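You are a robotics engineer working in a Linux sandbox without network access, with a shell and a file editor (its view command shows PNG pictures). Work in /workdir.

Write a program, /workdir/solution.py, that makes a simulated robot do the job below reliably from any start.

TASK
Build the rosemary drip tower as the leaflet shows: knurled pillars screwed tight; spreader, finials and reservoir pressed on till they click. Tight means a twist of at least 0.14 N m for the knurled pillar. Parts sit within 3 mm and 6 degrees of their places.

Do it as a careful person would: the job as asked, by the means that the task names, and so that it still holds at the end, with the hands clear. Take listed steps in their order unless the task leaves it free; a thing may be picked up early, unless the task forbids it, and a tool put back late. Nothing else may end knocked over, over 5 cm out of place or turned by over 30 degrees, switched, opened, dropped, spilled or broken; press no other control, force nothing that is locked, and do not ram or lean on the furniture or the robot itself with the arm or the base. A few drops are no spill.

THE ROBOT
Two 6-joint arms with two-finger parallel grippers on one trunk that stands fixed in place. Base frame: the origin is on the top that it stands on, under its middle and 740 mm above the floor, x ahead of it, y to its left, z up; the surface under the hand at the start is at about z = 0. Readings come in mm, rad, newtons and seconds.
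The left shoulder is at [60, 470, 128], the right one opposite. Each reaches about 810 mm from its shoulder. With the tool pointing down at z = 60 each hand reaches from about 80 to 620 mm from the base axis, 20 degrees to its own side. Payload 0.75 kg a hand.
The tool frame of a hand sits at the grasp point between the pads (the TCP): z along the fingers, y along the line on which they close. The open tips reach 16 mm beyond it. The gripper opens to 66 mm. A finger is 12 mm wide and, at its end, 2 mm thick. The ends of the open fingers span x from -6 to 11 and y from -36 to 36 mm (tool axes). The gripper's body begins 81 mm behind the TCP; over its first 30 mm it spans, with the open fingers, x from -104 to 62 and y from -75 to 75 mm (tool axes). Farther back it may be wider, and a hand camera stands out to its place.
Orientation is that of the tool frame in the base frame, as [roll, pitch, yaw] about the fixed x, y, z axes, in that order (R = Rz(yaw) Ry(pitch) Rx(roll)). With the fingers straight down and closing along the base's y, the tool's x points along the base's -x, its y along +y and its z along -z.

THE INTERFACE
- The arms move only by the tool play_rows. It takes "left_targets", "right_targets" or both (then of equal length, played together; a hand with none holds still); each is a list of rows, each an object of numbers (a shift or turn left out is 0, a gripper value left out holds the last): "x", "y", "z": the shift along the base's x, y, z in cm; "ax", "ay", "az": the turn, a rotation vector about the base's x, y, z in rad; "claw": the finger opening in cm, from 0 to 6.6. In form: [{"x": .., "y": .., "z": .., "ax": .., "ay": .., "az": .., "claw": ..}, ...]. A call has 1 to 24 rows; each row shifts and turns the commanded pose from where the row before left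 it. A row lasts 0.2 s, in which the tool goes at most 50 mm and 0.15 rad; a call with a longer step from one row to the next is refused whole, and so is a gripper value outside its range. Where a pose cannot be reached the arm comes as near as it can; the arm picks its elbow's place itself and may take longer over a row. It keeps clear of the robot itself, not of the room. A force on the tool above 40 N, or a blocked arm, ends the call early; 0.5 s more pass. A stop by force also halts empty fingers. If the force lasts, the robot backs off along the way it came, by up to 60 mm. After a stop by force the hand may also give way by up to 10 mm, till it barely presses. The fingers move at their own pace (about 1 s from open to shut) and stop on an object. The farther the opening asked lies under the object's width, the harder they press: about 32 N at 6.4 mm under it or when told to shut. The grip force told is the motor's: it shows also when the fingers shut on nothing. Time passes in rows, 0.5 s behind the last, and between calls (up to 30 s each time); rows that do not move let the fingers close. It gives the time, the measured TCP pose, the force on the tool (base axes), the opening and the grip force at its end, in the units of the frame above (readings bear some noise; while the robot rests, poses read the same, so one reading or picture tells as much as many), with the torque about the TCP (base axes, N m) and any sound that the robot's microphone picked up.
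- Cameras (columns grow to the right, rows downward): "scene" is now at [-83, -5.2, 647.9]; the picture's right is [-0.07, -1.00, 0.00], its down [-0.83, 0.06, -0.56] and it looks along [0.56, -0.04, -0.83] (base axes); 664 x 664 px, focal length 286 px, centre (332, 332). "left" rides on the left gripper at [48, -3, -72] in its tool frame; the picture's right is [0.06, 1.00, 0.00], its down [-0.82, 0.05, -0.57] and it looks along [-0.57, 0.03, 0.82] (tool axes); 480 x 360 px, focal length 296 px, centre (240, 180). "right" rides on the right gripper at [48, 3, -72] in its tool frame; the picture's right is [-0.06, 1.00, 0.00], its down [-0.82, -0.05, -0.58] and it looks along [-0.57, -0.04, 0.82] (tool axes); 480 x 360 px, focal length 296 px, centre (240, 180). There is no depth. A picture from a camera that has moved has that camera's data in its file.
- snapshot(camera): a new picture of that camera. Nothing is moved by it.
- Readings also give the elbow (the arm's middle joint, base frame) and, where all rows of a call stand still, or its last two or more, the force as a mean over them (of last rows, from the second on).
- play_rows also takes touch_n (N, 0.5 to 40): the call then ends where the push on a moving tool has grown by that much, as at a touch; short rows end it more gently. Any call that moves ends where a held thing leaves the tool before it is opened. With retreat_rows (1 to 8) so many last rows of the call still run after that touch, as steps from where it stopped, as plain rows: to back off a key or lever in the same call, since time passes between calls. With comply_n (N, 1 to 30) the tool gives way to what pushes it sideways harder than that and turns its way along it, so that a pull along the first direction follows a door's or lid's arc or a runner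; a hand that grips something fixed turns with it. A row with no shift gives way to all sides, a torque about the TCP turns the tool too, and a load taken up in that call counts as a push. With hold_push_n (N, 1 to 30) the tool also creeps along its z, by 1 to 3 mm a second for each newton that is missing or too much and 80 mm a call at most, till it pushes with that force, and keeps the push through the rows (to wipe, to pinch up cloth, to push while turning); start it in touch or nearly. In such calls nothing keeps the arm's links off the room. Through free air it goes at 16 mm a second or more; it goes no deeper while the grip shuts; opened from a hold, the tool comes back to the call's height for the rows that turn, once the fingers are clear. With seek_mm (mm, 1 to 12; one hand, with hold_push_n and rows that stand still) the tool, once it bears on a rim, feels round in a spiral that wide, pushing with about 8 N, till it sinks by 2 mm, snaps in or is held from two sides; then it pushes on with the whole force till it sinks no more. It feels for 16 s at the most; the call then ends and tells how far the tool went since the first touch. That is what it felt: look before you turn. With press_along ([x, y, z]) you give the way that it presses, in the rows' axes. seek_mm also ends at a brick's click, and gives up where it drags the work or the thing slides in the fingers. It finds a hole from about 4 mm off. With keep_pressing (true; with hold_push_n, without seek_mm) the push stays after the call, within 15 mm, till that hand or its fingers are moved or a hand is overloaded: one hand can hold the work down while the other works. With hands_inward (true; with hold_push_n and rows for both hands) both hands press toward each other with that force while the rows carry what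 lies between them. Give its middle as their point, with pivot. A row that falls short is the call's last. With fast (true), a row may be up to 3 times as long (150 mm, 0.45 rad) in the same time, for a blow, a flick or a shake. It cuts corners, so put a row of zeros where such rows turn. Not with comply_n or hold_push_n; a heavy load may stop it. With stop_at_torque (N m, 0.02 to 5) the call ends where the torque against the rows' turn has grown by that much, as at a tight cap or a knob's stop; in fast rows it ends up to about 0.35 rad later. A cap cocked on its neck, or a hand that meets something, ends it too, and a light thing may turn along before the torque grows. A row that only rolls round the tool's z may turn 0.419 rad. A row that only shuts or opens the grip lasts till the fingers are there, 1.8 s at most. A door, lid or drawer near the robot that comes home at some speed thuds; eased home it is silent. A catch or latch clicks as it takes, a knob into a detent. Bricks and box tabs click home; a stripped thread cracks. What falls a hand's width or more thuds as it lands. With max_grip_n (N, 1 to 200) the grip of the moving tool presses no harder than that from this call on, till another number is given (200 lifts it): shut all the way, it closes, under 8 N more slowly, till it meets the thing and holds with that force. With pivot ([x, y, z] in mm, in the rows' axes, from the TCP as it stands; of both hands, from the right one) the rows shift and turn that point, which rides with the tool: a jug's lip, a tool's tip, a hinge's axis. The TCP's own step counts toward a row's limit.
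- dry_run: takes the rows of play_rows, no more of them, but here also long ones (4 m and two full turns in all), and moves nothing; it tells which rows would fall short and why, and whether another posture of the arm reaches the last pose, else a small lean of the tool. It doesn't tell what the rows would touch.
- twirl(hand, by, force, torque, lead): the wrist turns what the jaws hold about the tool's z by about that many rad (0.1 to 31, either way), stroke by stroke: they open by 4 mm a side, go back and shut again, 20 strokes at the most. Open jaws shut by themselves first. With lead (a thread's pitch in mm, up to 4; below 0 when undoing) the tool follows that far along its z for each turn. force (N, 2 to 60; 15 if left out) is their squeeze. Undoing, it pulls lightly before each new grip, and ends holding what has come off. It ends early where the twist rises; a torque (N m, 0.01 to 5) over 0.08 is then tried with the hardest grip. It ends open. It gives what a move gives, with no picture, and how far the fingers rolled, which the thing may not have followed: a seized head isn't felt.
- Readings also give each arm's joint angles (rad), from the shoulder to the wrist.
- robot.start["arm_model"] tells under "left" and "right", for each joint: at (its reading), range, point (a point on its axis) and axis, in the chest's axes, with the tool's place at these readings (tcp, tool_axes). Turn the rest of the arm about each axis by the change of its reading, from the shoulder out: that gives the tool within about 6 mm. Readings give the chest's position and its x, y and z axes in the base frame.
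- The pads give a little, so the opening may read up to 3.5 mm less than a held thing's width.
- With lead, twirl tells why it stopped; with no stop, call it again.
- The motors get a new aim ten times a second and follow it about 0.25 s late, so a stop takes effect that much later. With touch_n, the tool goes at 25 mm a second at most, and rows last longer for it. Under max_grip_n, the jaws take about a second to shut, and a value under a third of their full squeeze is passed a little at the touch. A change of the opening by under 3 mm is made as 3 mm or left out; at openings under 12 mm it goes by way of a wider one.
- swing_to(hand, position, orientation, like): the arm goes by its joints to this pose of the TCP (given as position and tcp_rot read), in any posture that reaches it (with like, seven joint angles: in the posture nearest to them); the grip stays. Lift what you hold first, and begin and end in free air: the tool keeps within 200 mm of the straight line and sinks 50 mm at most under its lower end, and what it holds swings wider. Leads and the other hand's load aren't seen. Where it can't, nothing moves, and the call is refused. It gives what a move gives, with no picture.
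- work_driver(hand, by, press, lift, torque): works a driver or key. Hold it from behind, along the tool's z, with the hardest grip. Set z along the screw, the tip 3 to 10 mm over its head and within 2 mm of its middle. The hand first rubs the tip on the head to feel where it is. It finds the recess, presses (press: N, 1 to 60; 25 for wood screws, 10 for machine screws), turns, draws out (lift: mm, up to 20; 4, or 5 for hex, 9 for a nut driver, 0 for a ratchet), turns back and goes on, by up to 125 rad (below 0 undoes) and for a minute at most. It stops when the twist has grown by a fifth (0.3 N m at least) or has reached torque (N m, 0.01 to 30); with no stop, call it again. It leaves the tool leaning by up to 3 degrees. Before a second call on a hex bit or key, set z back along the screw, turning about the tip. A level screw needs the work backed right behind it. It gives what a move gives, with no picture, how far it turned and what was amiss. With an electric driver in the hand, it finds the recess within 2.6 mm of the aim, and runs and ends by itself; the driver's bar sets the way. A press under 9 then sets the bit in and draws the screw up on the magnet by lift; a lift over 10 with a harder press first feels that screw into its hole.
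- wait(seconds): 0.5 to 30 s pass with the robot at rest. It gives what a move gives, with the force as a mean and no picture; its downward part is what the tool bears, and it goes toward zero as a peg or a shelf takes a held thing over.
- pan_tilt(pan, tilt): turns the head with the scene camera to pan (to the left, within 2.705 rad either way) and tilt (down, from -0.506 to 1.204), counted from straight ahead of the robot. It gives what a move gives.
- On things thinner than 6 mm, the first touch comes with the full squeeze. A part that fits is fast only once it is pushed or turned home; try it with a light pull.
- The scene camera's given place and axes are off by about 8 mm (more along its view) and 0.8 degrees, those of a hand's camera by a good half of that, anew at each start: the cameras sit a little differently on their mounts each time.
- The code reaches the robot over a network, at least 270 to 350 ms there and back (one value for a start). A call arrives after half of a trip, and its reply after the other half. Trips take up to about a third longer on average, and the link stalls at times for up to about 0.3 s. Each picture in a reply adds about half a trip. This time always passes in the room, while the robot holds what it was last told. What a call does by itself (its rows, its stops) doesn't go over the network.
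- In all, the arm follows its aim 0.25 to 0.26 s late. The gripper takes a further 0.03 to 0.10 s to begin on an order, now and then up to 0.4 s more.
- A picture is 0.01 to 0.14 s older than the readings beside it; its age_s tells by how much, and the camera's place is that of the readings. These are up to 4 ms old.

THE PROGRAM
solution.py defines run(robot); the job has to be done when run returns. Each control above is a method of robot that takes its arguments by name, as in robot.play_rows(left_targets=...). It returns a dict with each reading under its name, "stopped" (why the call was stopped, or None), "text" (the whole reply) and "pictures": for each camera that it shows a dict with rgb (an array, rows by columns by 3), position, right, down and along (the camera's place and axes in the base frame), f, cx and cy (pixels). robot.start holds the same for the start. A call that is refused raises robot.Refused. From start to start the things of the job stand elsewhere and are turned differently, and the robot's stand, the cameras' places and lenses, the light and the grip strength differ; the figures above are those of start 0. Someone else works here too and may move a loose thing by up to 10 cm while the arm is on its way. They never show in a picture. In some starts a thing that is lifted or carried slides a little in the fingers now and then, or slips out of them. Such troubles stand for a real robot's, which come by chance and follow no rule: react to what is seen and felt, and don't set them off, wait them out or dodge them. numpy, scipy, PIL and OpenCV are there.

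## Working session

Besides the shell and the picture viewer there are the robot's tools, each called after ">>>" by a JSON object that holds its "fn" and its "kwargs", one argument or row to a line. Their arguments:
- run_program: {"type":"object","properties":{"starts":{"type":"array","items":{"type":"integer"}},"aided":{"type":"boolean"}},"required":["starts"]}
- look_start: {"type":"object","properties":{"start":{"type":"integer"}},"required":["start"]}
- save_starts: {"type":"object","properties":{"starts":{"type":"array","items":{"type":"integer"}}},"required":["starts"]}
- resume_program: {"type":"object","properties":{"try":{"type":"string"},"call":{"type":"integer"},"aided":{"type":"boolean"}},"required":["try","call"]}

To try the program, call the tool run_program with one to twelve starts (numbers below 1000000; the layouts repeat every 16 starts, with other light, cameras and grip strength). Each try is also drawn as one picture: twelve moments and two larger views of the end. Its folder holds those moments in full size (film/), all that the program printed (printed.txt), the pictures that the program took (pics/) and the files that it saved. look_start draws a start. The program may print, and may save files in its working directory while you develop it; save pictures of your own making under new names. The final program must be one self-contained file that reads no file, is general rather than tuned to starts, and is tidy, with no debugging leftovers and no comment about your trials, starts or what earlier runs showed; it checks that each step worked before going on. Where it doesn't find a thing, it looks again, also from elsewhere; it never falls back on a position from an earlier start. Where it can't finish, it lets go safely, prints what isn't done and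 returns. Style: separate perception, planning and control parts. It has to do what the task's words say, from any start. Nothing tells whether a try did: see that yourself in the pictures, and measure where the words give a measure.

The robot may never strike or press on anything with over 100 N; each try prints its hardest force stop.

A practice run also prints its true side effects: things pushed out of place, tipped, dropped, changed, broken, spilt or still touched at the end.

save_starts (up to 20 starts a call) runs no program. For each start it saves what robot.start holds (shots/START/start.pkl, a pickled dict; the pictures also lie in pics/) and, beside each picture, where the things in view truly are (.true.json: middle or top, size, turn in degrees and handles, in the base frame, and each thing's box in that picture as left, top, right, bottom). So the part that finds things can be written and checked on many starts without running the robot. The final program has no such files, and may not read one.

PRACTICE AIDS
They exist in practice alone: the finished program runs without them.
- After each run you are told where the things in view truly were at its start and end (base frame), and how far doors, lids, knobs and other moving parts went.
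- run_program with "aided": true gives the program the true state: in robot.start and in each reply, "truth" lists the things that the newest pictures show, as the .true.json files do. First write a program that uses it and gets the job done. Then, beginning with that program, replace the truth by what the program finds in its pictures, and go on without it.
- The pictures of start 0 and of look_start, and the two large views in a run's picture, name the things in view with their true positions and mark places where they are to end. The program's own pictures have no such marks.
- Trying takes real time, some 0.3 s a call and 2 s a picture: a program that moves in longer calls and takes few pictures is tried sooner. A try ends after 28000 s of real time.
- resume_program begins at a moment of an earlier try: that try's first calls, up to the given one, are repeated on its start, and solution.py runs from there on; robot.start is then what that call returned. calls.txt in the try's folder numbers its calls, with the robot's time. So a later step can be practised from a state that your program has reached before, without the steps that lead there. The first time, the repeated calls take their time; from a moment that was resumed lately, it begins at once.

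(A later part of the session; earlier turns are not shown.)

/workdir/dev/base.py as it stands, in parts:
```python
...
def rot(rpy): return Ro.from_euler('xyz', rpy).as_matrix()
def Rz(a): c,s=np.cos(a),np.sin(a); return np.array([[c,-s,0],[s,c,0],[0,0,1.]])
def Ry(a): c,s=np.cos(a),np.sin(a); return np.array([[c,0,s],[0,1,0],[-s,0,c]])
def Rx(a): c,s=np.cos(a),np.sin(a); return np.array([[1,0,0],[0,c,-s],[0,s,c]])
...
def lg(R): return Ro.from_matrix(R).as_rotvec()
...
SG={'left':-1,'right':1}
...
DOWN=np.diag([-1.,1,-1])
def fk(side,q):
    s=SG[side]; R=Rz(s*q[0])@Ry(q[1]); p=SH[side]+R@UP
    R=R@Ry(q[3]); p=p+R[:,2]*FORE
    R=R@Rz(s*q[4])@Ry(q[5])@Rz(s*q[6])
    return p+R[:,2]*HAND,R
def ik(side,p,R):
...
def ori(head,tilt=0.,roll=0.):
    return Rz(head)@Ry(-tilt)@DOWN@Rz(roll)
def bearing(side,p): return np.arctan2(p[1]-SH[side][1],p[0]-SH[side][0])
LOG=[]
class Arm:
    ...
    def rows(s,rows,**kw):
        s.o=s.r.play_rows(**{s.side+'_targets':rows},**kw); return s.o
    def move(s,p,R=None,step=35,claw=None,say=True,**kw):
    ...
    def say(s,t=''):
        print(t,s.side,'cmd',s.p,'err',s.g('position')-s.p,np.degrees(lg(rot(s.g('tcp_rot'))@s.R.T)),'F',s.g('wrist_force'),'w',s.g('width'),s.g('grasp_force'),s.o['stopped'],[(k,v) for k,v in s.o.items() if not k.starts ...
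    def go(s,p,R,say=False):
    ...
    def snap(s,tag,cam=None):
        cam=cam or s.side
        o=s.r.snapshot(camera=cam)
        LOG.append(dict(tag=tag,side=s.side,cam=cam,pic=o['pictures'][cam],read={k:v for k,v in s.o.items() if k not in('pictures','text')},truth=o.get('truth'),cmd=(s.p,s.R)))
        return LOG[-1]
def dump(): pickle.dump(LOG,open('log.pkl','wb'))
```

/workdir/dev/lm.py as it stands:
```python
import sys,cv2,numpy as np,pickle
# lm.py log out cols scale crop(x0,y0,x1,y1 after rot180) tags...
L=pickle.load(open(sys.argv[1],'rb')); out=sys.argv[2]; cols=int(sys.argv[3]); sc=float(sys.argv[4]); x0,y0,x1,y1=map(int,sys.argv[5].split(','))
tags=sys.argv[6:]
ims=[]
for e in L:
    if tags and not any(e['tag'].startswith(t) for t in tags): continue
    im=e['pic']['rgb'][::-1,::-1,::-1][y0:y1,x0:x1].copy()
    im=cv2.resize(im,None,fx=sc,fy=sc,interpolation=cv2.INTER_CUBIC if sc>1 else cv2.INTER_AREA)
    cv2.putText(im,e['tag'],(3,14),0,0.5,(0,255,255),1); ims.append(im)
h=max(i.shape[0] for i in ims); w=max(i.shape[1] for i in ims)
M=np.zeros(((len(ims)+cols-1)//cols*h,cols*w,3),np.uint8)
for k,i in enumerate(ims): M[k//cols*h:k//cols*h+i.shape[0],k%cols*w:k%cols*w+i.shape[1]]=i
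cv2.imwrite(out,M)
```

View /tmp/m.jpg

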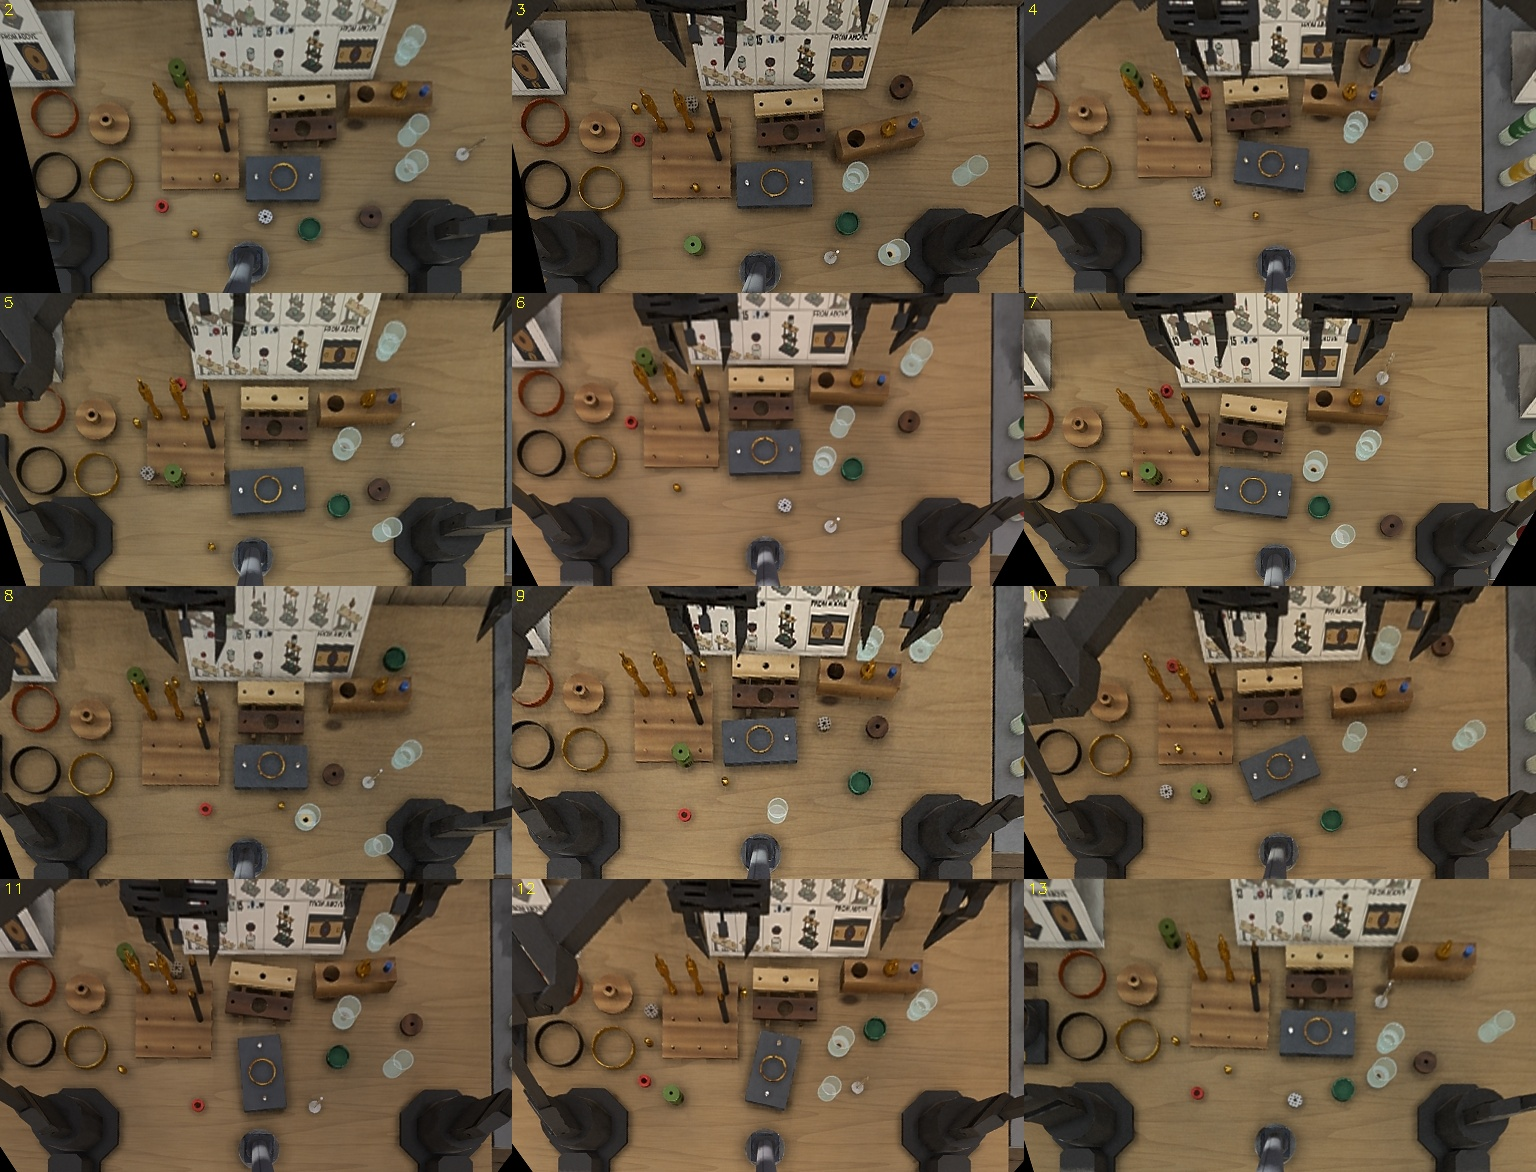

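```bash
cd /workdir
cat > dev/e2.py <<'EOF'
def run(robot):
    L=Arm(robot,'left'); R=Arm(robot,'right')
    B=np.array(robot.start['truth'][0]['centre'])
    rng=np.random.default_rng(1)
    L.go([300,470,280],ori(0)); R.go([300,-470,280],ori(0))
    L.snap('scene','scene')
    for A in (R,L):
        b=bearing(A.side,B); n=0
        while n<26:
            O=Rz(b)@Rx(rng.uniform(-.35,.35))@Ry(-rng.uniform(-.2,.7))@DOWN@Rz(rng.uniform(-1.2,1.2) if n%3 else rng.uniform(-2.8,2.8))
            al=O@np.array([-.574,0,.818]); p=B+[*rng.uniform(-20,20,2),0]-al*rng.uniform(130,260)
            if p[2]<140 or al[2]>-0.45 or ik(A.side,p,O) is None: continue
            w=p-O[:,2]*120
            if np.hypot(*w[:2])<200: continue
            A.go(p,O); A.snap(f'cal{n}'); n+=1
        O=ori(b,0.1); p=B-O@np.array([-.574,0,.818])*100
        A.go(p+[0,0,60],O); A.go(p,O); A.snap('step0'); k=1
        for ax in (Rz(b)[:,1],Rz(b)[:,0],np.array([0,0,1.])):
            for d in (2,2,2,2,-2,-2,-2,-2,-2,-2):
                A.move(A.p+ax*d); A.snap(f'step{k}'); k+=1
        A.go(p+[0,0,150],O)
        y=-SG[A.side]*1
        A.go([170,y*250,130],ori(-y*1.57))
        for w in (66,54,42,30,18,8,0):
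            A.rows([dict(claw=w/10)]); A.say(); A.snap(f'fing{w}')
        A.rows([dict(claw=6.6)])
        A.go([300,y*470,280],ori(0))
    L.go([330,60,190],ori(-1.0))
    for k,roll in enumerate((0,1.57,3.0)):
        L.go([330,60,190],ori(-1.57,0,roll-0.4 if k==2 else roll))
        R.go([330,-150,230],ori(1.57,0.96)); R.snap(f'grip{k}')
    R.go([300,-470,280],ori(0))
    dump()
EOF
cat dev/base.py dev/e2.py > solution.py
```

```text
(no output)
```

>>> {"fn": "run_program", "kwargs": {
  "starts": [0,10],
  "aided": true
}}

```text
start 0: the program ran to its end; ended at 369 s after 282 calls; force stops 0; side effects: none; picture: runs/004_start0/film.png
truly, at the start (base frame, mm): tower base middle [237.0, -35.0, 17.0], turned 91.0 degrees; drip saucer middle [69.0, -165.0, 7.0], turned -32.0 degrees; beaker middle [308.0, -307.0, 26.0], turned -44.0 degrees; plain pillar middle [436.0, 146.0, 58.0], turned -92.0 degrees; plain pillar middle [361.0, 148.0, 58.0], turned -92.0 degrees; dark shelf middle [391.0, -1.0, 16.0], turned -97.0 degrees; pale shelf middle [466.0, -10.0, 16.0], turned -97.0 degrees; herb chamber middle [565.0, -304.0, 31.0], turned -163.0 degrees; stem filter middle [272.0, -185.0, 35.0], turned -138.0 degrees; rosemary basket middle [340.0, 311.0, 27.0], turned 73.0 degrees; drip nozzle middle [451.0, -316.0, 46.0], turned -90.0 degrees; sealing ring middle [255.0, 148.0, 10.0], turned 1.0 degrees; reservoir lid middle [217.0, -426.0, 8.0], turned -27.0 degrees; vent stopper middle [451.0, -376.0, 41.0], turned -90.0 degrees; knurled pillar middle [440.0, 286.0, 63.0], turned -92.0 degrees; finial middle [102.0, 93.0, 11.0], turned 145.0 degrees
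truly, at the end (base frame, mm): tower base middle [237.0, -35.0, 17.0], turned 91.0 degrees; drip saucer middle [69.0, -165.0, 7.0], turned -32.0 degrees; beaker middle [308.0, -307.0, 26.0], turned -44.0 degrees; plain pillar middle [436.0, 146.0, 58.0], turned -92.0 degrees; plain pillar middle [361.0, 148.0, 58.0], turned -92.0 degrees; dark shelf middle [391.0, -1.0, 16.0], turned -97.0 degrees; pale shelf middle [466.0, -10.0, 16.0], turned -97.0 degrees; herb chamber middle [565.0, -304.0, 31.0], turned -163.0 degrees; stem filter middle [272.0, -185.0, 35.0], turned -138.0 degrees; rosemary basket middle [340.0, 311.0, 27.0], turned 73.0 degrees; drip nozzle middle [451.0, -316.0, 46.0], turned -90.0 degrees; sealing ring middle [255.0, 148.0, 10.0], turned 1.0 degrees; reservoir lid middle [217.0, -426.0, 8.0], turned -27.0 degrees; vent stopper middle [451.0, -376.0, 41.0], turned -90.0 degrees; knurled pillar middle [440.0, 286.0, 63.0], turned -92.0 degrees; finial middle [102.0, 93.0, 11.0], turned 145.0 degrees
ft cmd [212.96  21.51  92.66] err [0.44 2.59 0.34] [ 0.37  1.19 -0.32] F [ 3.2 -9.7  1.7] w 66.0 0.0 None []
 left cmd [212.29  23.39  92.66] err [ 0.51  2.21 -1.46] [ 0.54  1.25 -0.32] F [  4.8 -11.9   1.3] w 66.0 0.1 None []
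 left cmd [211.63  25.28  92.66] err [ 0.07  2.92 -5.46] [ 0.91  1.38 -0.31] F [  5.3 -15.8  -0.2] w 66.0 0.1 None []
 left cmd [210.97  27.17  92.66] err [ 0.23  2.73 -5.46] [ 1.02  1.42 -0.43] F [  6.3 -16.3  -1.2] w 66.0 0.0 None []
 left cmd [210.31  29.06  92.66] err [ 0.69  1.84 -4.76] [ 1.02  1.42 -0.43] F [  6.5 -16.4   0.2] w 66.0 0.1 None []
 left cmd [210.31  29.06  94.66] err [ 0.39  2.34 -5.96] [ 0.86  1.36 -0.37] F [  3.9 -13.   -2.1] w 66.0 0.0 None []
 left cmd [210.31  29.06  96.66] err [-0.01  3.44 -6.76] [ 1.02  1.42 -0.43] F [ 3.1 -7.5 -5. ] w 66.0 0.1 None []
 left cmd [210.31  29.06  98.66] err [-0.41  4.14 -6.46] [ 1.08  1.44 -0.43] F [ 2.4 -5.4 -5.5] w 66.0 0.0 None []
 left cmd [210.31  29.06 100.66] err [-0.61  4.84 -7.26] [ 1.19  1.48 -0.37] F [ 1.7 -5.4 -6.7] w 66.0 0.0 None []
 left cmd [210.31  29.06  98.66] err [-0.51  4.84 -4.56] [ 1.13  1.46 -0.37] F [ 1.4 -5.5 -1.9] w 66.0 0.1 None []
 left cmd [210.31  29.06  96.66] err [-0.11  3.94 -2.16] [ 0.81  1.34 -0.43] F [ 2.2 -6.1 -1.2] w 66.0 0.1 None []
 left cmd [210.31  29.06  94.66] err [0.19 2.94 0.14] [ 0.54  1.25 -0.43] F [  3.8 -10.2   0.9] w 66.0 0.1 None []
 left cmd [210.31  29.06  92.66] err [0.29 2.74 1.54] [ 0.37  1.19 -0.43] F [  3.3 -10.1   2.1] w 66.0 0.1 None []
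 left cmd [210.31  29.06  90.66] err [0.59 2.24 2.84] [ 0.16  1.12 -0.32] F [ 3.7 -7.6  2.6] w 66.0 0.1 None []
 left cmd [210.31  29.06  88.66] err [-0.11  3.34  3.14] [ 0.27  1.15 -0.32] F [ 3.1 -7.7  2. ] w 66.0 0.0 None []
 left cmd [170. 250. 130.] err [-2.6  2.9  2.6] [0.17 1.58 0.08] F [ 3.8 -8.4  1.1] w 66.0 0.1 None []
 left cmd [170. 250. 130.] err [-2.7  3.1  2.5] [0.17 1.58 0.08] F [ 3.  -7.6  1.6] w 54.1 0.1 None []
 left cmd [170. 250. 130.] err [-2.7  3.3  2.4] [ 0.17  1.58 -0.03] F [ 3.1 -8.   1.5] w 42.2 0.0 None []
 left cmd [170. 250. 130.] err [-2.   4.2  2.2] [ 0.17  1.58 -0.03] F [ 3.  -6.3  1.2] w 29.9 0.0 None []
 left cmd [170. 250. 130.] err [-2.1  4.4  2.1] [ 0.17  1.58 -0.03] F [ 2.4 -7.2  1.1] w 18.0 0.0 None []
 left cmd [170. 250. 130.] err [-2.1  4.5  2.1] [ 0.17  1.58 -0.03] F [ 1.8 -5.3  0.6] w 8.2 0.1 None []
 left cmd [170. 250. 130.] err [-2.2  4.6  2. ] [ 0.17  1.58 -0.03] F [ 2.1 -4.1  0.5] w 0.0 25.3 None []
unreachable left [330.  60. 190.]

start 10: the program ran to its end; ended at 335 s after 281 calls; force stops 0; side effects: none; picture: runs/004_start10/film.png
truly, at the start (base frame, mm): tower base middle [227.0, -2.0, 17.0], turned -68.0 degrees; drip saucer middle [90.0, -139.0, 7.0], turned 176.0 degrees; beaker middle [298.0, -195.0, 26.0], turned -170.0 degrees; plain pillar middle [420.0, 155.0, 58.0], turned -90.0 degrees; plain pillar middle [345.0, 155.0, 58.0], turned -90.0 degrees; dark shelf middle [384.0, 20.0, 16.0], turned -88.0 degrees; pale shelf middle [460.0, 23.0, 16.0], turned -88.0 degrees; herb chamber middle [291.0, -476.0, 31.0], turned 141.0 degrees; stem filter middle [193.0, -326.0, 35.0], turned 163.0 degrees; rosemary basket middle [159.0, 204.0, 19.0], turned -39.0 degrees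; drip nozzle middle [406.0, -254.0, 46.0], turned -84.0 degrees; sealing ring middle [513.0, 287.0, 4.0], turned 41.0 degrees; reservoir lid middle [551.0, -433.0, 8.0], turned 17.0 degrees; vent stopper middle [411.0, -314.0, 41.0], turned -84.0 degrees; knurled pillar middle [420.0, 295.0, 63.0], turned -90.0 degrees; finial middle [279.0, 265.0, 19.0], turned 8.0 degrees
truly, at the end (base frame, mm): tower base middle [227.0, -2.0, 17.0], turned -68.0 degrees; drip saucer middle [90.0, -139.0, 7.0], turned 176.0 degrees; beaker middle [298.0, -195.0, 26.0], turned -170.0 degrees; plain pillar middle [420.0, 155.0, 58.0], turned -90.0 degrees; plain pillar middle [345.0, 155.0, 58.0], turned -90.0 degrees; dark shelf middle [384.0, 20.0, 16.0], turned -88.0 degrees; pale shelf middle [460.0, 23.0, 16.0], turned -88.0 degrees; herb chamber middle [291.0, -476.0, 31.0], turned 141.0 degrees; stem filter middle [193.0, -326.0, 35.0], turned 163.0 degrees; rosemary basket middle [159.0, 204.0, 19.0], turned -39.0 degrees; drip nozzle middle [406.0, -254.0, 46.0], turned -84.0 degrees; sealing ring middle [513.0, 287.0, 4.0], turned 41.0 degrees; reservoir lid middle [551.0, -433.0, 8.0], turned 17.0 degrees; vent stopper middle [411.0, -314.0, 41.0], turned -84.0 degrees; knurled pillar middle [420.0, 295.0, 63.0], turned -90.0 degrees; finial middle [279.0, 265.0, 19.0], turned 8.0 degrees
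[-0.3  3.   1.3] w 66.1 0.1 None []
 left cmd [202.79  54.44  92.66] err [0.01 1.86 1.94] [0.15 1.12 0.03] F [ 3.1 -8.3  2. ] w 66.1 0.1 None []
 left cmd [202.12  56.32  92.66] err [-0.12  1.98 -0.56] [0.53 1.25 0.03] F [  5.  -12.3   1.5] w 66.1 0.0 None []
 left cmd [201.45  58.21  92.66] err [-0.15  1.99 -2.16] [0.69 1.31 0.15] F [  5.9 -13.5  -0.3] w 66.1 0.0 None []
 left cmd [200.79  60.09  92.66] err [-0.39  2.01 -2.26] [0.74 1.33 0.03] F [  4.5 -13.9   0.3] w 66.1 0.1 None []
 left cmd [200.12  61.98  92.66] err [-0.32  1.52 -2.46] [0.74 1.33 0.03] F [  5.9 -14.7  -0.3] w 66.1 0.1 None []
 left cmd [200.12  61.98  94.66] err [-0.32  1.82 -3.96] [0.64 1.29 0.03] F [  4.1 -10.7  -3.6] w 66.1 0.0 None []
 left cmd [200.12  61.98  96.66] err [-0.62  2.72 -4.56] [0.8  1.35 0.03] F [ 1.1 -6.2 -5.6] w 66.1 0.0 None []
 left cmd [200.12  61.98  98.66] err [-0.82  3.32 -5.86] [0.91 1.39 0.03] F [ 1.4 -4.7 -5.1] w 66.1 0.0 None []
 left cmd [200.12  61.98 100.66] err [-1.12  4.32 -5.76] [1.16 1.36 0.05] F [ 0.1 -0.5 -7.5] w 66.1 0.0 None []
 left cmd [200.12  61.98  98.66] err [-1.32  4.52 -3.56] [1.05 1.32 0.04] F [ 2.  -3.5 -3.8] w 66.1 0.1 None []
 left cmd [200.12  61.98  96.66] err [-1.02  3.52 -1.16] [0.89 1.26 0.04] F [ 2.9 -7.6 -0.1] w 66.1 0.1 None []
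 left cmd [200.12  61.98  94.66] err [-0.52  2.02  1.34] [0.4  1.09 0.04] F [ 3.3 -7.8  0.8] w 66.1 0.0 None []
 left cmd [200.12  61.98  92.66] err [-0.32  1.52  2.94] [0.08 0.97 0.04] F [ 2.7 -8.1  2.9] w 66.1 0.0 None []
 left cmd [200.12  61.98  90.66] err [-0.22  1.22  4.14] [0.03 0.95 0.04] F [ 2.2 -6.7  2.5] w 66.1 0.1 None []
 left cmd [200.12  61.98  88.66] err [-0.82  1.92  4.34] [0.03 0.95 0.04] F [ 2.9 -6.4  3.1] w 66.1 0.0 None []
 left cmd [170. 250. 130.] err [-1.6  1.7  6. ] [0.11 1.29 0.25] F [ 3.5 -8.6  2.2] w 66.1 0.1 None []
 left cmd [170. 250. 130.] err [-1.8  1.8  6.2] [ 0.    1.29 -0.15] F [ 3.8 -8.5  1.8] w 54.0 0.1 None []
 left cmd [170. 250. 130.] err [-1.7  2.1  6.1] [ 0.12  1.18 -0.15] F [ 0.3 -2.9 -0.6] w 42.2 0.1 None []
 left cmd [170. 250. 130.] err [-1.6  2.2  6.1] [ 0.    1.29 -0.26] F [ 3.6 -7.5  2.2] w 30.0 0.0 None []
 left cmd [170. 250. 130.] err [-1.4  2.3  6.1] [ 0.12  1.18 -0.15] F [ 0.2  0.6 -2.9] w 17.9 0.1 None []
 left cmd [170. 250. 130.] err [-1.5  2.2  6.1] [ 0.    1.18 -0.15] F [ 2.8 -6.7  1.3] w 8.0 0.1 None []
 left cmd [170. 250. 130.] err [-1.5  2.3  6.1] [ 0.12  1.18 -0.15] F [-0.1  0.8 -2.2] w 0.0 25.9 None []
unreachable left [330.  60. 190.]
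```

```bash
cd /workdir; ls runs
```

```text
002_start0
003_start0
004_start0
004_start10
```

```bash
cd /workdir; head -31 runs/004_start0/printed.txt | cut -c8-112; python3 dev/lm.py runs/004_start0/log.pkl /tmp/m.jpg 3 1.0 0,0,480,360 grip fing66 fing30 fing0
```

```text
cmd [210.54 -94.71  92.66] err [ 1.66 -0.59  4.64] [0.54 0.56 0.03] F [2.5 0.7 4. ] w 66.0 0.1 None []
cmd [208.69 -93.96  92.66] err [ 1.61 -0.74  4.24] [0.54 0.56 0.14] F [1.3 2.1 5.2] w 66.0 0.1 None []
cmd [206.84 -93.2   92.66] err [ 0.86 -0.9   3.24] [0.41 0.55 0.02] F [2.  3.1 3. ] w 66.0 0.1 None []
cmd [204.99 -92.45  92.66] err [-0.19 -1.45  2.44] [0.4  0.67 0.03] F [1.3 4.7 2.8] w 66.0 0.0 None []
cmd [206.84 -93.2   92.66] err [-1.54 -1.    1.64] [0.4  0.67 0.03] F [2.1 5.1 4. ] w 66.0 0.0 None []
cmd [208.69 -93.96  92.66] err [-0.79 -1.74  1.54] [0.32 0.64 0.09] F [1.4 6.2 3.1] w 66.0 0.0 None []
cmd [210.54 -94.71  92.66] err [-1.04 -1.59  1.44] [0.32 0.64 0.09] F [1.2 2.4 2.3] w 66.0 0.0 None []
cmd [212.4  -95.47  92.66] err [-1.4  -1.33  1.24] [0.22 0.69 0.09] F [1.2 3.6 2.5] w 66.0 0.0 None []
cmd [214.25 -96.22  92.66] err [-1.45 -1.48  1.04] [0.17 0.58 0.07] F [0.5 2.4 0.1] w 66.0 0.2 None []
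cmd [216.1  -96.97  92.66] err [-1.4  -1.63  1.04] [0.17 0.58 0.07] F [1.1 2.8 3.3] w 66.0 0.1 None []
cmd [216.86 -95.12  92.66] err [-2.16 -3.58  0.94] [0.17 0.58 0.07] F [-5.2 -8.1 -1.6] w 66.0 0.0 None []
cmd [217.61 -93.27  92.66] err [-2.21 -3.83  0.44] [0.17 0.58 0.07] F [-4.1 -9.7 -1.9] w 66.0 0.0 None []
cmd [218.36 -91.42  92.66] err [-2.26 -3.88  0.94] [0.28 0.54 0.07] F [ -5.1 -10.5  -1.2] w 66.0 0.0 None
cmd [219.12 -89.56  92.66] err [-2.02 -3.74  1.04] [0.28 0.54 0.07] F [ -4.7 -10.   -1.2] w 66.0 0.1 None
cmd [218.36 -91.42  92.66] err [-1.06 -1.68  1.14] [0.28 0.54 0.07] F [-0.9 -3.2  0.9] w 66.0 0.0 None []
cmd [217.61 -93.27  92.66] err [-0.41  0.07  0.94] [0.32 0.64 0.03] F [1.7 5.  2.6] w 66.0 0.0 None []
cmd [216.86 -95.12  92.66] err [-0.86 -0.88 -1.86] [-0.21  0.86  0.02] F [3.8 9.6 1.1] w 66.0 0.0 None []
cmd [216.1  -96.97  92.66] err [-0.6  -0.53 -3.16] [-0.42  0.95  0.02] F [ 5.  11.6  0.3] w 66.0 0.0 None
cmd [215.35 -98.83  92.66] err [-0.85 -0.77 -4.76] [-0.58  1.01  0.02] F [ 5.8 13.  -0.9] w 66.0 0.1 None
cmd [ 214.59 -100.68   92.66] err [-0.99 -1.22 -4.06] [-0.58  1.01  0.02] F [ 5.3 13.9 -1.3] w 66.0 0.1 N
cmd [ 214.59 -100.68   94.66] err [-1.09 -1.32 -5.56] [-0.47  0.97  0.02] F [ 5.1 12.6 -2. ] w 66.0 0.1 N
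cmd [ 214.59 -100.68   96.66] err [-1.19 -2.22 -6.26] [-0.6   0.96  0.02] F [ 2.4  7.9 -4.5] w 66.0 0.1 N
cmd [ 214.59 -100.68   98.66] err [-1.79 -3.32 -7.46] [-0.79  1.1   0.02] F [ 2.2  4.4 -6.2] w 66.0 0.1 N
cmd [ 214.59 -100.68  100.66] err [-2.29 -4.12 -7.96] [-0.95  1.16  0.02] F [ 1.4  2.9 -7.7] w 66.0 0.1 N
cmd [ 214.59 -100.68   98.66] err [-2.09 -3.92 -5.46] [-0.84  1.12  0.02] F [ 1.4  3.5 -3.2] w 66.0 0.1 N
cmd [ 214.59 -100.68   96.66] err [-1.49 -2.72 -2.86] [-0.37  0.92  0.02] F [ 2.7  8.6 -0.8] w 66.0 0.0 N
cmd [ 214.59 -100.68   94.66] err [-0.99 -1.62 -0.96] [-0.1   0.82  0.03] F [2.6 7.1 1.6] w 66.0 0.0 None
cmd [ 214.59 -100.68   92.66] err [-0.99 -1.52  0.74] [0.06 0.75 0.03] F [2.7 6.3 1.9] w 66.0 0.0 None []
cmd [ 214.59 -100.68   90.66] err [-0.79 -1.22  2.34] [0.22 0.69 0.03] F [1.8 4.6 2.5] w 66.0 0.0 None []
cmd [ 214.59 -100.68   88.66] err [-0.39 -0.82  3.24] [0.43 0.6  0.03] F [0.8 2.7 3.7] w 66.0 0.1 None []
cmd [ 170. -250.  130.] err [-1.7 -0.1 -0.2] [-0.29  1.07 -0.03] F [4.4 8.6 1.5] w 66.0 0.0 None []
```

View /tmp/m.jpg

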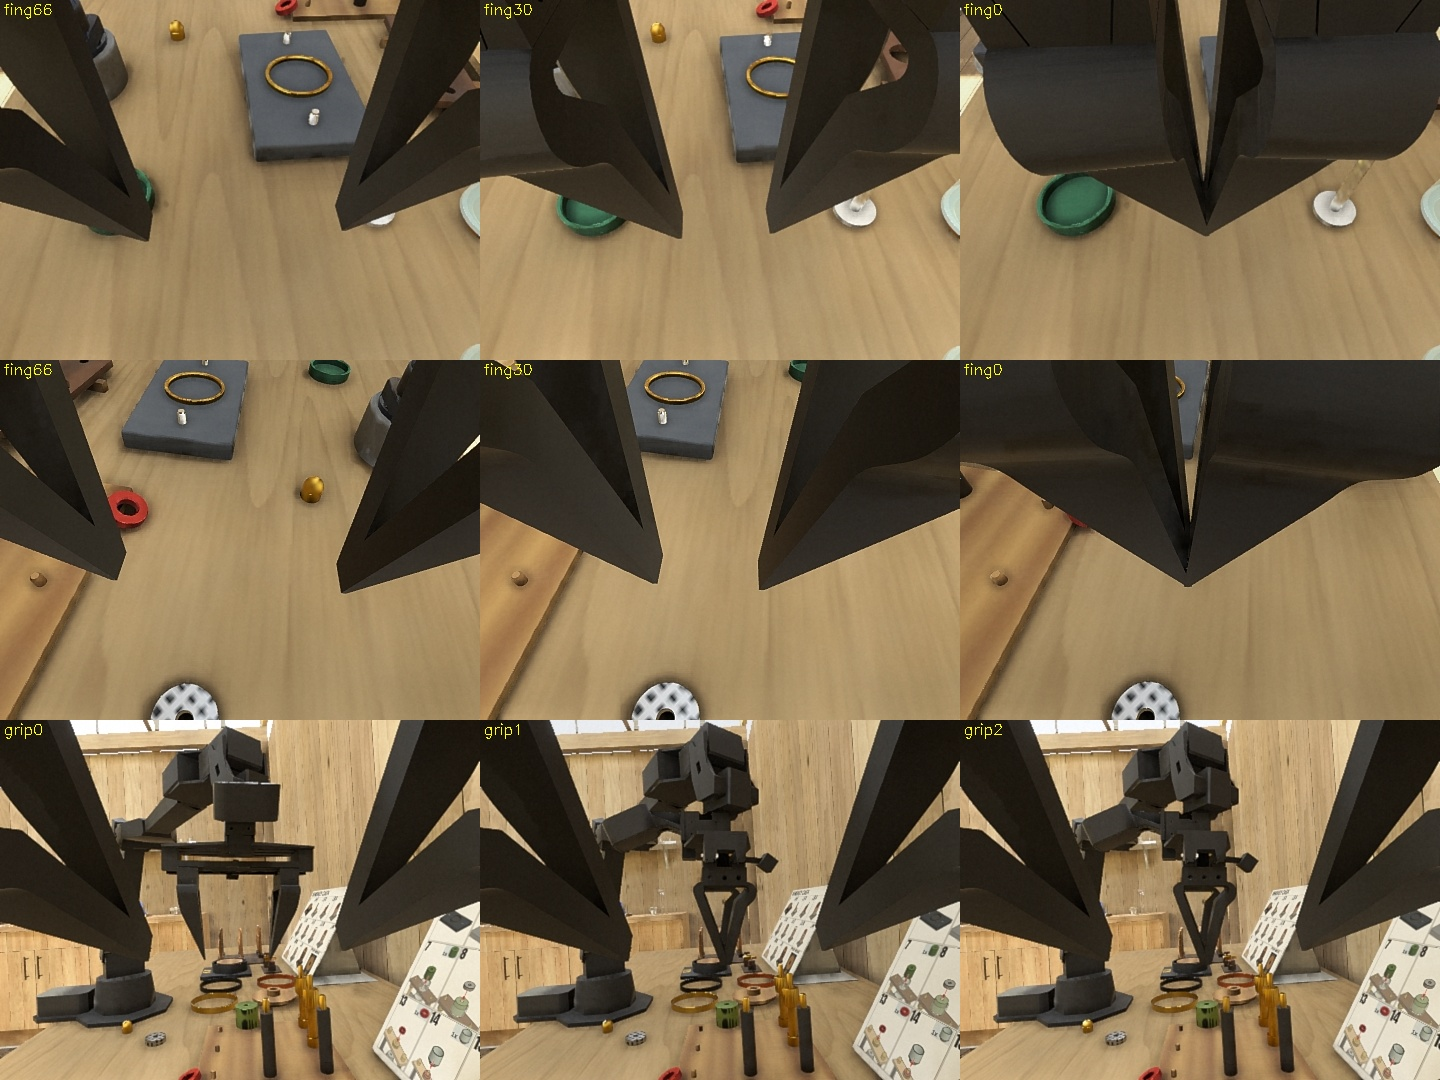

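```bash
cd /workdir; cat > dev/a1.py <<'EOF'
import sys; sys.path.insert(0,'dev')
from base import *
L=pickle.load(open('runs/004_start0/log.pkl','rb'))
last=None
for e in L:
    if e['side']!='right' or not e['tag'].startswith(('step','cal1')): continue
    s=e['side']; qc=ik(s,*e['cmd']); q=ik(s,np.array(e['read'][s+'_position']),rot(e['read'][s+'_tcp_rot'])); qr=np.array(e['read'][s+'_joint angles'])
    i=[0,1,3,4,5,6]
    f=lambda v:' '.join('%6.1f'%x for x in v[i]*1000)
    print('%7s'%e['tag'],'cmd-q',f(qc-q),' dq',f(np.clip(q-last,-.099,.099)) if last is not None else '',' q-qr',np.abs(q-qr).max().round(4)); last=q
EOF
python3 dev/a1.py
```

```text
   cal1 cmd-q   12.6   -2.7   -1.2  -15.7   -1.6   12.7  dq   q-qr 0.0023
  cal10 cmd-q   -2.1    5.7    4.2   11.0   -4.6  -13.5  dq   54.8  -99.0   99.0   99.0  -99.0   99.0  q-qr 0.0015
  cal11 cmd-q   11.9   -3.1    4.4  -15.7  -20.3    1.3  dq  -99.0   99.0  -99.0  -61.3   99.0  -99.0  q-qr 0.0017
  cal12 cmd-q    6.2  -19.5   34.3  -21.9  -42.8    6.1  dq   99.0   99.0  -99.0  -99.0   99.0  -99.0  q-qr 0.0024
  cal13 cmd-q   26.9    2.7   13.6  -23.5  -24.4   37.6  dq   67.5  -99.0   99.0   99.0  -99.0   99.0  q-qr 0.0032
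  cal14 cmd-q   11.7   -2.1    9.2  -31.7  -28.9   23.6  dq  -45.0   99.0  -99.0  -99.0   99.0  -99.0  q-qr 0.0018
  cal15 cmd-q   -6.7   -7.2   13.7   24.5  -15.0  -11.4  dq   99.0   99.0  -99.0   99.0   99.0   99.0  q-qr 0.002
  cal16 cmd-q    4.9  -19.0   24.7  -27.1  -43.6   18.8  dq  -99.0  -99.0   99.0  -99.0  -99.0  -99.0  q-qr 0.0023
  cal17 cmd-q   13.6   -0.3    7.7  -26.9  -10.0   16.5  dq   99.0   99.0  -99.0  -99.0   99.0   99.0  q-qr 0.0022
  cal18 cmd-q    0.4  -17.0   29.9   -5.7  -53.1    5.2  dq  -47.3   99.0  -99.0   21.8  -99.0  -99.0  q-qr 0.0021
  cal19 cmd-q    6.9  -17.1   24.2  -10.9  -34.5    1.2  dq  -99.0   99.0  -99.0   99.0   99.0   99.0  q-qr 0.0024
  step0 cmd-q    5.9    9.4   10.4  -15.0  -12.9   12.4  dq   99.0  -99.0   99.0  -99.0  -99.0   99.0  q-qr 0.001
  step1 cmd-q   11.1    8.7    4.3  -15.6   -8.1   17.9  dq    0.1    0.7    6.1    0.0   -4.8   -0.0  q-qr 0.0025
  step2 cmd-q   11.2    8.7    2.9  -15.9   -6.6   20.2  dq    5.1    0.0    1.4   -0.4   -1.5    3.2  q-qr 0.0022
  step3 cmd-q    8.9    7.6    0.9  -14.2   -5.4   15.1  dq    7.5    1.2    1.8   -2.3   -1.1   10.5  q-qr 0.0033
  step4 cmd-q    7.9    8.7   -3.5  -16.4   -3.0   15.2  dq    6.2   -1.0    4.3    1.6   -2.3    5.3  q-qr 0.0025
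  step5 cmd-q    4.2    7.8   -5.2  -16.0   -0.5   11.4  dq   -1.5    0.8    1.8    0.2   -2.6   -1.6  q-qr 0.0013
  step6 cmd-q    6.3    8.4   -6.2  -15.2   -1.1   14.1  dq   -7.3   -0.6    1.1   -0.2    0.6   -8.2  q-qr 0.0024
  step7 cmd-q    5.6    8.0   -6.1  -15.2   -1.0   13.3  dq   -4.5    0.3   -0.0    0.5   -0.2   -4.7  q-qr 0.0012
  step8 cmd-q    4.5    6.3   -4.3  -15.0   -3.1   12.1  dq   -4.1    1.7   -1.8    0.4    2.2   -4.3  q-qr 0.0015
  step9 cmd-q    3.5    6.5   -5.3  -12.6   -2.4    9.9  dq   -4.2   -0.2    1.0   -1.8   -0.8   -3.3  q-qr 0.0016
 step10 cmd-q    3.8    6.8   -5.7  -12.6   -2.3   10.2  dq   -5.5   -0.3    0.4    0.6   -0.0   -5.8  q-qr 0.0018
 step11 cmd-q    4.0   13.0  -14.7  -12.6    0.5   10.4  dq   -0.1   -0.1    0.6    0.0   -0.4   -0.1  q-qr 0.0017
 step12 cmd-q    4.1   13.1  -16.7  -12.7    2.5   10.5  dq   -0.1    5.9   -6.4    0.0    0.5   -0.0  q-qr 0.0016
 step13 cmd-q    4.0   15.1  -18.0  -12.7    3.7   10.4  dq    0.1    4.0   -7.3    0.0    1.3    0.1  q-qr 0.002
 step14 cmd-q    4.4   14.5  -16.9  -12.7    3.2   10.8  dq   -0.4    6.6   -9.6    0.0    3.0   -0.3  q-qr 0.0019
 step15 cmd-q    4.6    7.9   -7.1  -12.7    0.0   11.0  dq   -0.3    0.7   -1.3    0.0    0.6   -0.3  q-qr 0.0019
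 step16 cmd-q    5.4    2.0    0.5  -15.0   -1.7   12.0  dq   -0.8   -0.1    0.9    2.3   -0.7   -1.0  q-qr 0.0022
 step17 cmd-q    5.3   -4.3   -0.2  -14.8   -4.8   11.7  dq    0.1    0.3    9.1   -0.2    0.6    0.2  q-qr 0.0014
 step18 cmd-q    5.5   -9.6    2.8  -14.8   -6.4   11.9  dq   -0.3   -0.7    5.5   -0.0   -0.8   -0.3  q-qr 0.0005
 step19 cmd-q    5.2  -12.5    1.2  -14.7   -4.9   11.6  dq    0.3   -3.0   10.0   -0.0   -3.9    0.2  q-qr 0.0011
 step20 cmd-q    5.3  -10.2    0.4  -14.7   -6.4   11.8  dq   -0.2   -8.3    9.1    0.0   -0.8   -0.2  q-qr 0.0005
 step21 cmd-q    5.2  -10.7   -4.6  -14.8    1.0   11.7  dq    0.1   -2.2    1.4    0.0   -1.2    0.1  q-qr 0.0011
 step22 cmd-q    5.3  -10.1   -7.8  -13.5    1.7   11.2  dq   -0.1   -3.2   -0.4   -1.2    5.6    0.5  q-qr 0.0013
 step23 cmd-q    5.5  -10.2  -11.8  -14.6    1.8   11.8  dq   -0.2   -2.5    0.3    1.0    6.2   -0.6  q-qr 0.0013
 step24 cmd-q    5.1   -9.6  -14.2  -14.4    0.6   11.2  dq    0.4   -3.1   -1.4   -0.2    7.4    0.6  q-qr 0.0007
 step25 cmd-q    5.4   -6.0  -10.2  -14.5   -5.0   11.6  dq   -0.3   -1.0   -0.3    0.1   -0.7   -0.3  q-qr 0.0008
 step26 cmd-q    5.7   -1.5   -7.6  -14.8   -3.2   12.1  dq   -0.3   -2.0    1.1    0.3   -8.1   -0.5  q-qr 0.0027
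 step27 cmd-q    5.8    0.2   -3.4  -14.9   -4.1   12.3  dq   -0.1    0.9   -0.5    0.1   -5.3   -0.3  q-qr 0.003
 step28 cmd-q    5.7    3.9   -2.6  -15.0   -5.7   12.3  dq    0.1   -1.0    2.7    0.1   -4.7   -0.0  q-qr 0.0018
 step29 cmd-q    5.9    6.8   -0.8  -15.1   -7.2   12.6  dq   -0.2   -0.1    1.8    0.1   -4.7   -0.3  q-qr 0.0013
 step30 cmd-q    6.5    8.7   -0.5  -15.3   -5.4   13.4  dq   -0.6    0.8    3.2    0.2   -8.0   -0.8  q-qr 0.0015
```

```bash
cd /workdir; cat >> dev/base.py <<'EOF'
IDX=[0,1,3,4,5,6]
def jac(side,q):
    p,R=fk(side,q); J=[]
    for i in IDX:
        d=np.array(q,float); d[i]+=1e-5; p2,R2=fk(side,d); J.append(np.r_[(p2-p)/1e-5,lg(R2@R.T)/1e-5])
    return np.array(J).T
EOF
cat > dev/a1.py <<'EOF'
import sys; sys.path.insert(0,'dev')
from base import *
from scipy.optimize import least_squares
for run in ('004_start0','004_start10'):
  L=pickle.load(open(f'runs/{run}/log.pkl','rb'))
  for s in ('right','left'):
    E=[e for e in L if e['side']==s and e['tag'].startswith(('step','cal'))]
    Q=[];T=[]
    for e in E:
        r=e['read']; q=ik(s,np.array(r[s+'_position']),rot(r[s+'_tcp_rot']))
        if q is None: q=np.array(r[s+'_joint angles'])
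        Q.append(q); T.append(-jac(s,q).T@np.r_[np.array(r[s+'_wrist_force'])/1000,r[s+'_torque']])
    Q=np.array(Q);T=np.array(T)
    def lag(x):
        out=[]
        for e,q in zip(E,Q):
            qc=ik(s,*e['cmd']); out.append((qc-q)[IDX]+np.linalg.solve(jac(s,qc),np.r_[x[:3],e['cmd'][1]@x[3:6]]))
        return np.array(out)
    f=lambda x:(lag(x)-T*x[6:]/1000).ravel()*1000
    o=least_squares(f,np.r_[np.zeros(6),np.ones(6)],loss='soft_l1',x_scale=[1,1,1,.01,.01,.01]+[1]*6)
    r=o.fun.reshape(-1,6)
    print(run,s,'off',o.x[:3],o.x[3:6]*1000,'mrad/Nm',o.x[6:],'\n  rms cal',r[:26].std(0),'step',r[26:].std(0),'\n  lag range',lag(o.x).min(0)*1000,lag(o.x).max(0)*1000)
EOF
python3 dev/a1.py
```

```text
004_start0 right off [0.09 0.78 4.66] [-12.78 -11.95   1.89] mrad/Nm [ 2.22 -0.88  1.09  8.31 -1.15  3.95] 
  rms cal [ 3.77 10.31  7.16  6.5   6.56  5.47] step [1.57 8.96 5.12 1.42 3.55 2.21] 
  lag range [ -3.85 -31.56 -22.04 -11.48 -18.79 -10.89] [13.31  6.85 15.72 13.45  6.18 14.55]
004_start0 left off [0.61 1.62 7.01] [18.21 -5.04  3.07] mrad/Nm [  0.55  -0.23   1.65   4.43  -1.15 -33.51] 
  rms cal [ 3.86 10.02  7.08  7.32  9.73  5.22] step [ 1.97 10.77  3.07  1.3   3.42  2.2 ] 
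  lag range [ -8.04 -30.75 -22.73 -14.91 -31.59 -13.05] [ 6.03  5.94 14.57 14.6   9.32 10.58]
004_start10 right off [-0.76 -0.31  4.25] [-15.62  -9.8    2.58] mrad/Nm [ 2.77  1.01  1.94 11.37 -0.79 -5.58] 
  rms cal [3.01 9.17 7.37 7.78 7.22 4.85] step [2.03 9.49 2.99 1.99 2.99 2.03] 
  lag range [ -5.48 -27.43 -18.05 -11.24 -22.03 -14.66] [ 5.82  2.42 16.55 21.54  5.87  8.12]
004_start10 left off [0.2  0.9  7.38] [16.34 -6.95 -2.47] mrad/Nm [  0.59  -0.12   2.37   0.96  -2.1  -10.11] 
  rms cal [3.41 9.11 5.46 9.61 9.16 5.97] step [1.62 9.7  2.31 1.24 3.18 1.84] 
  lag range [-11.04 -25.51 -23.62 -17.4  -27.86 -20.69] [ 4.57  7.11 15.19 32.32 11.35 10.01]
```

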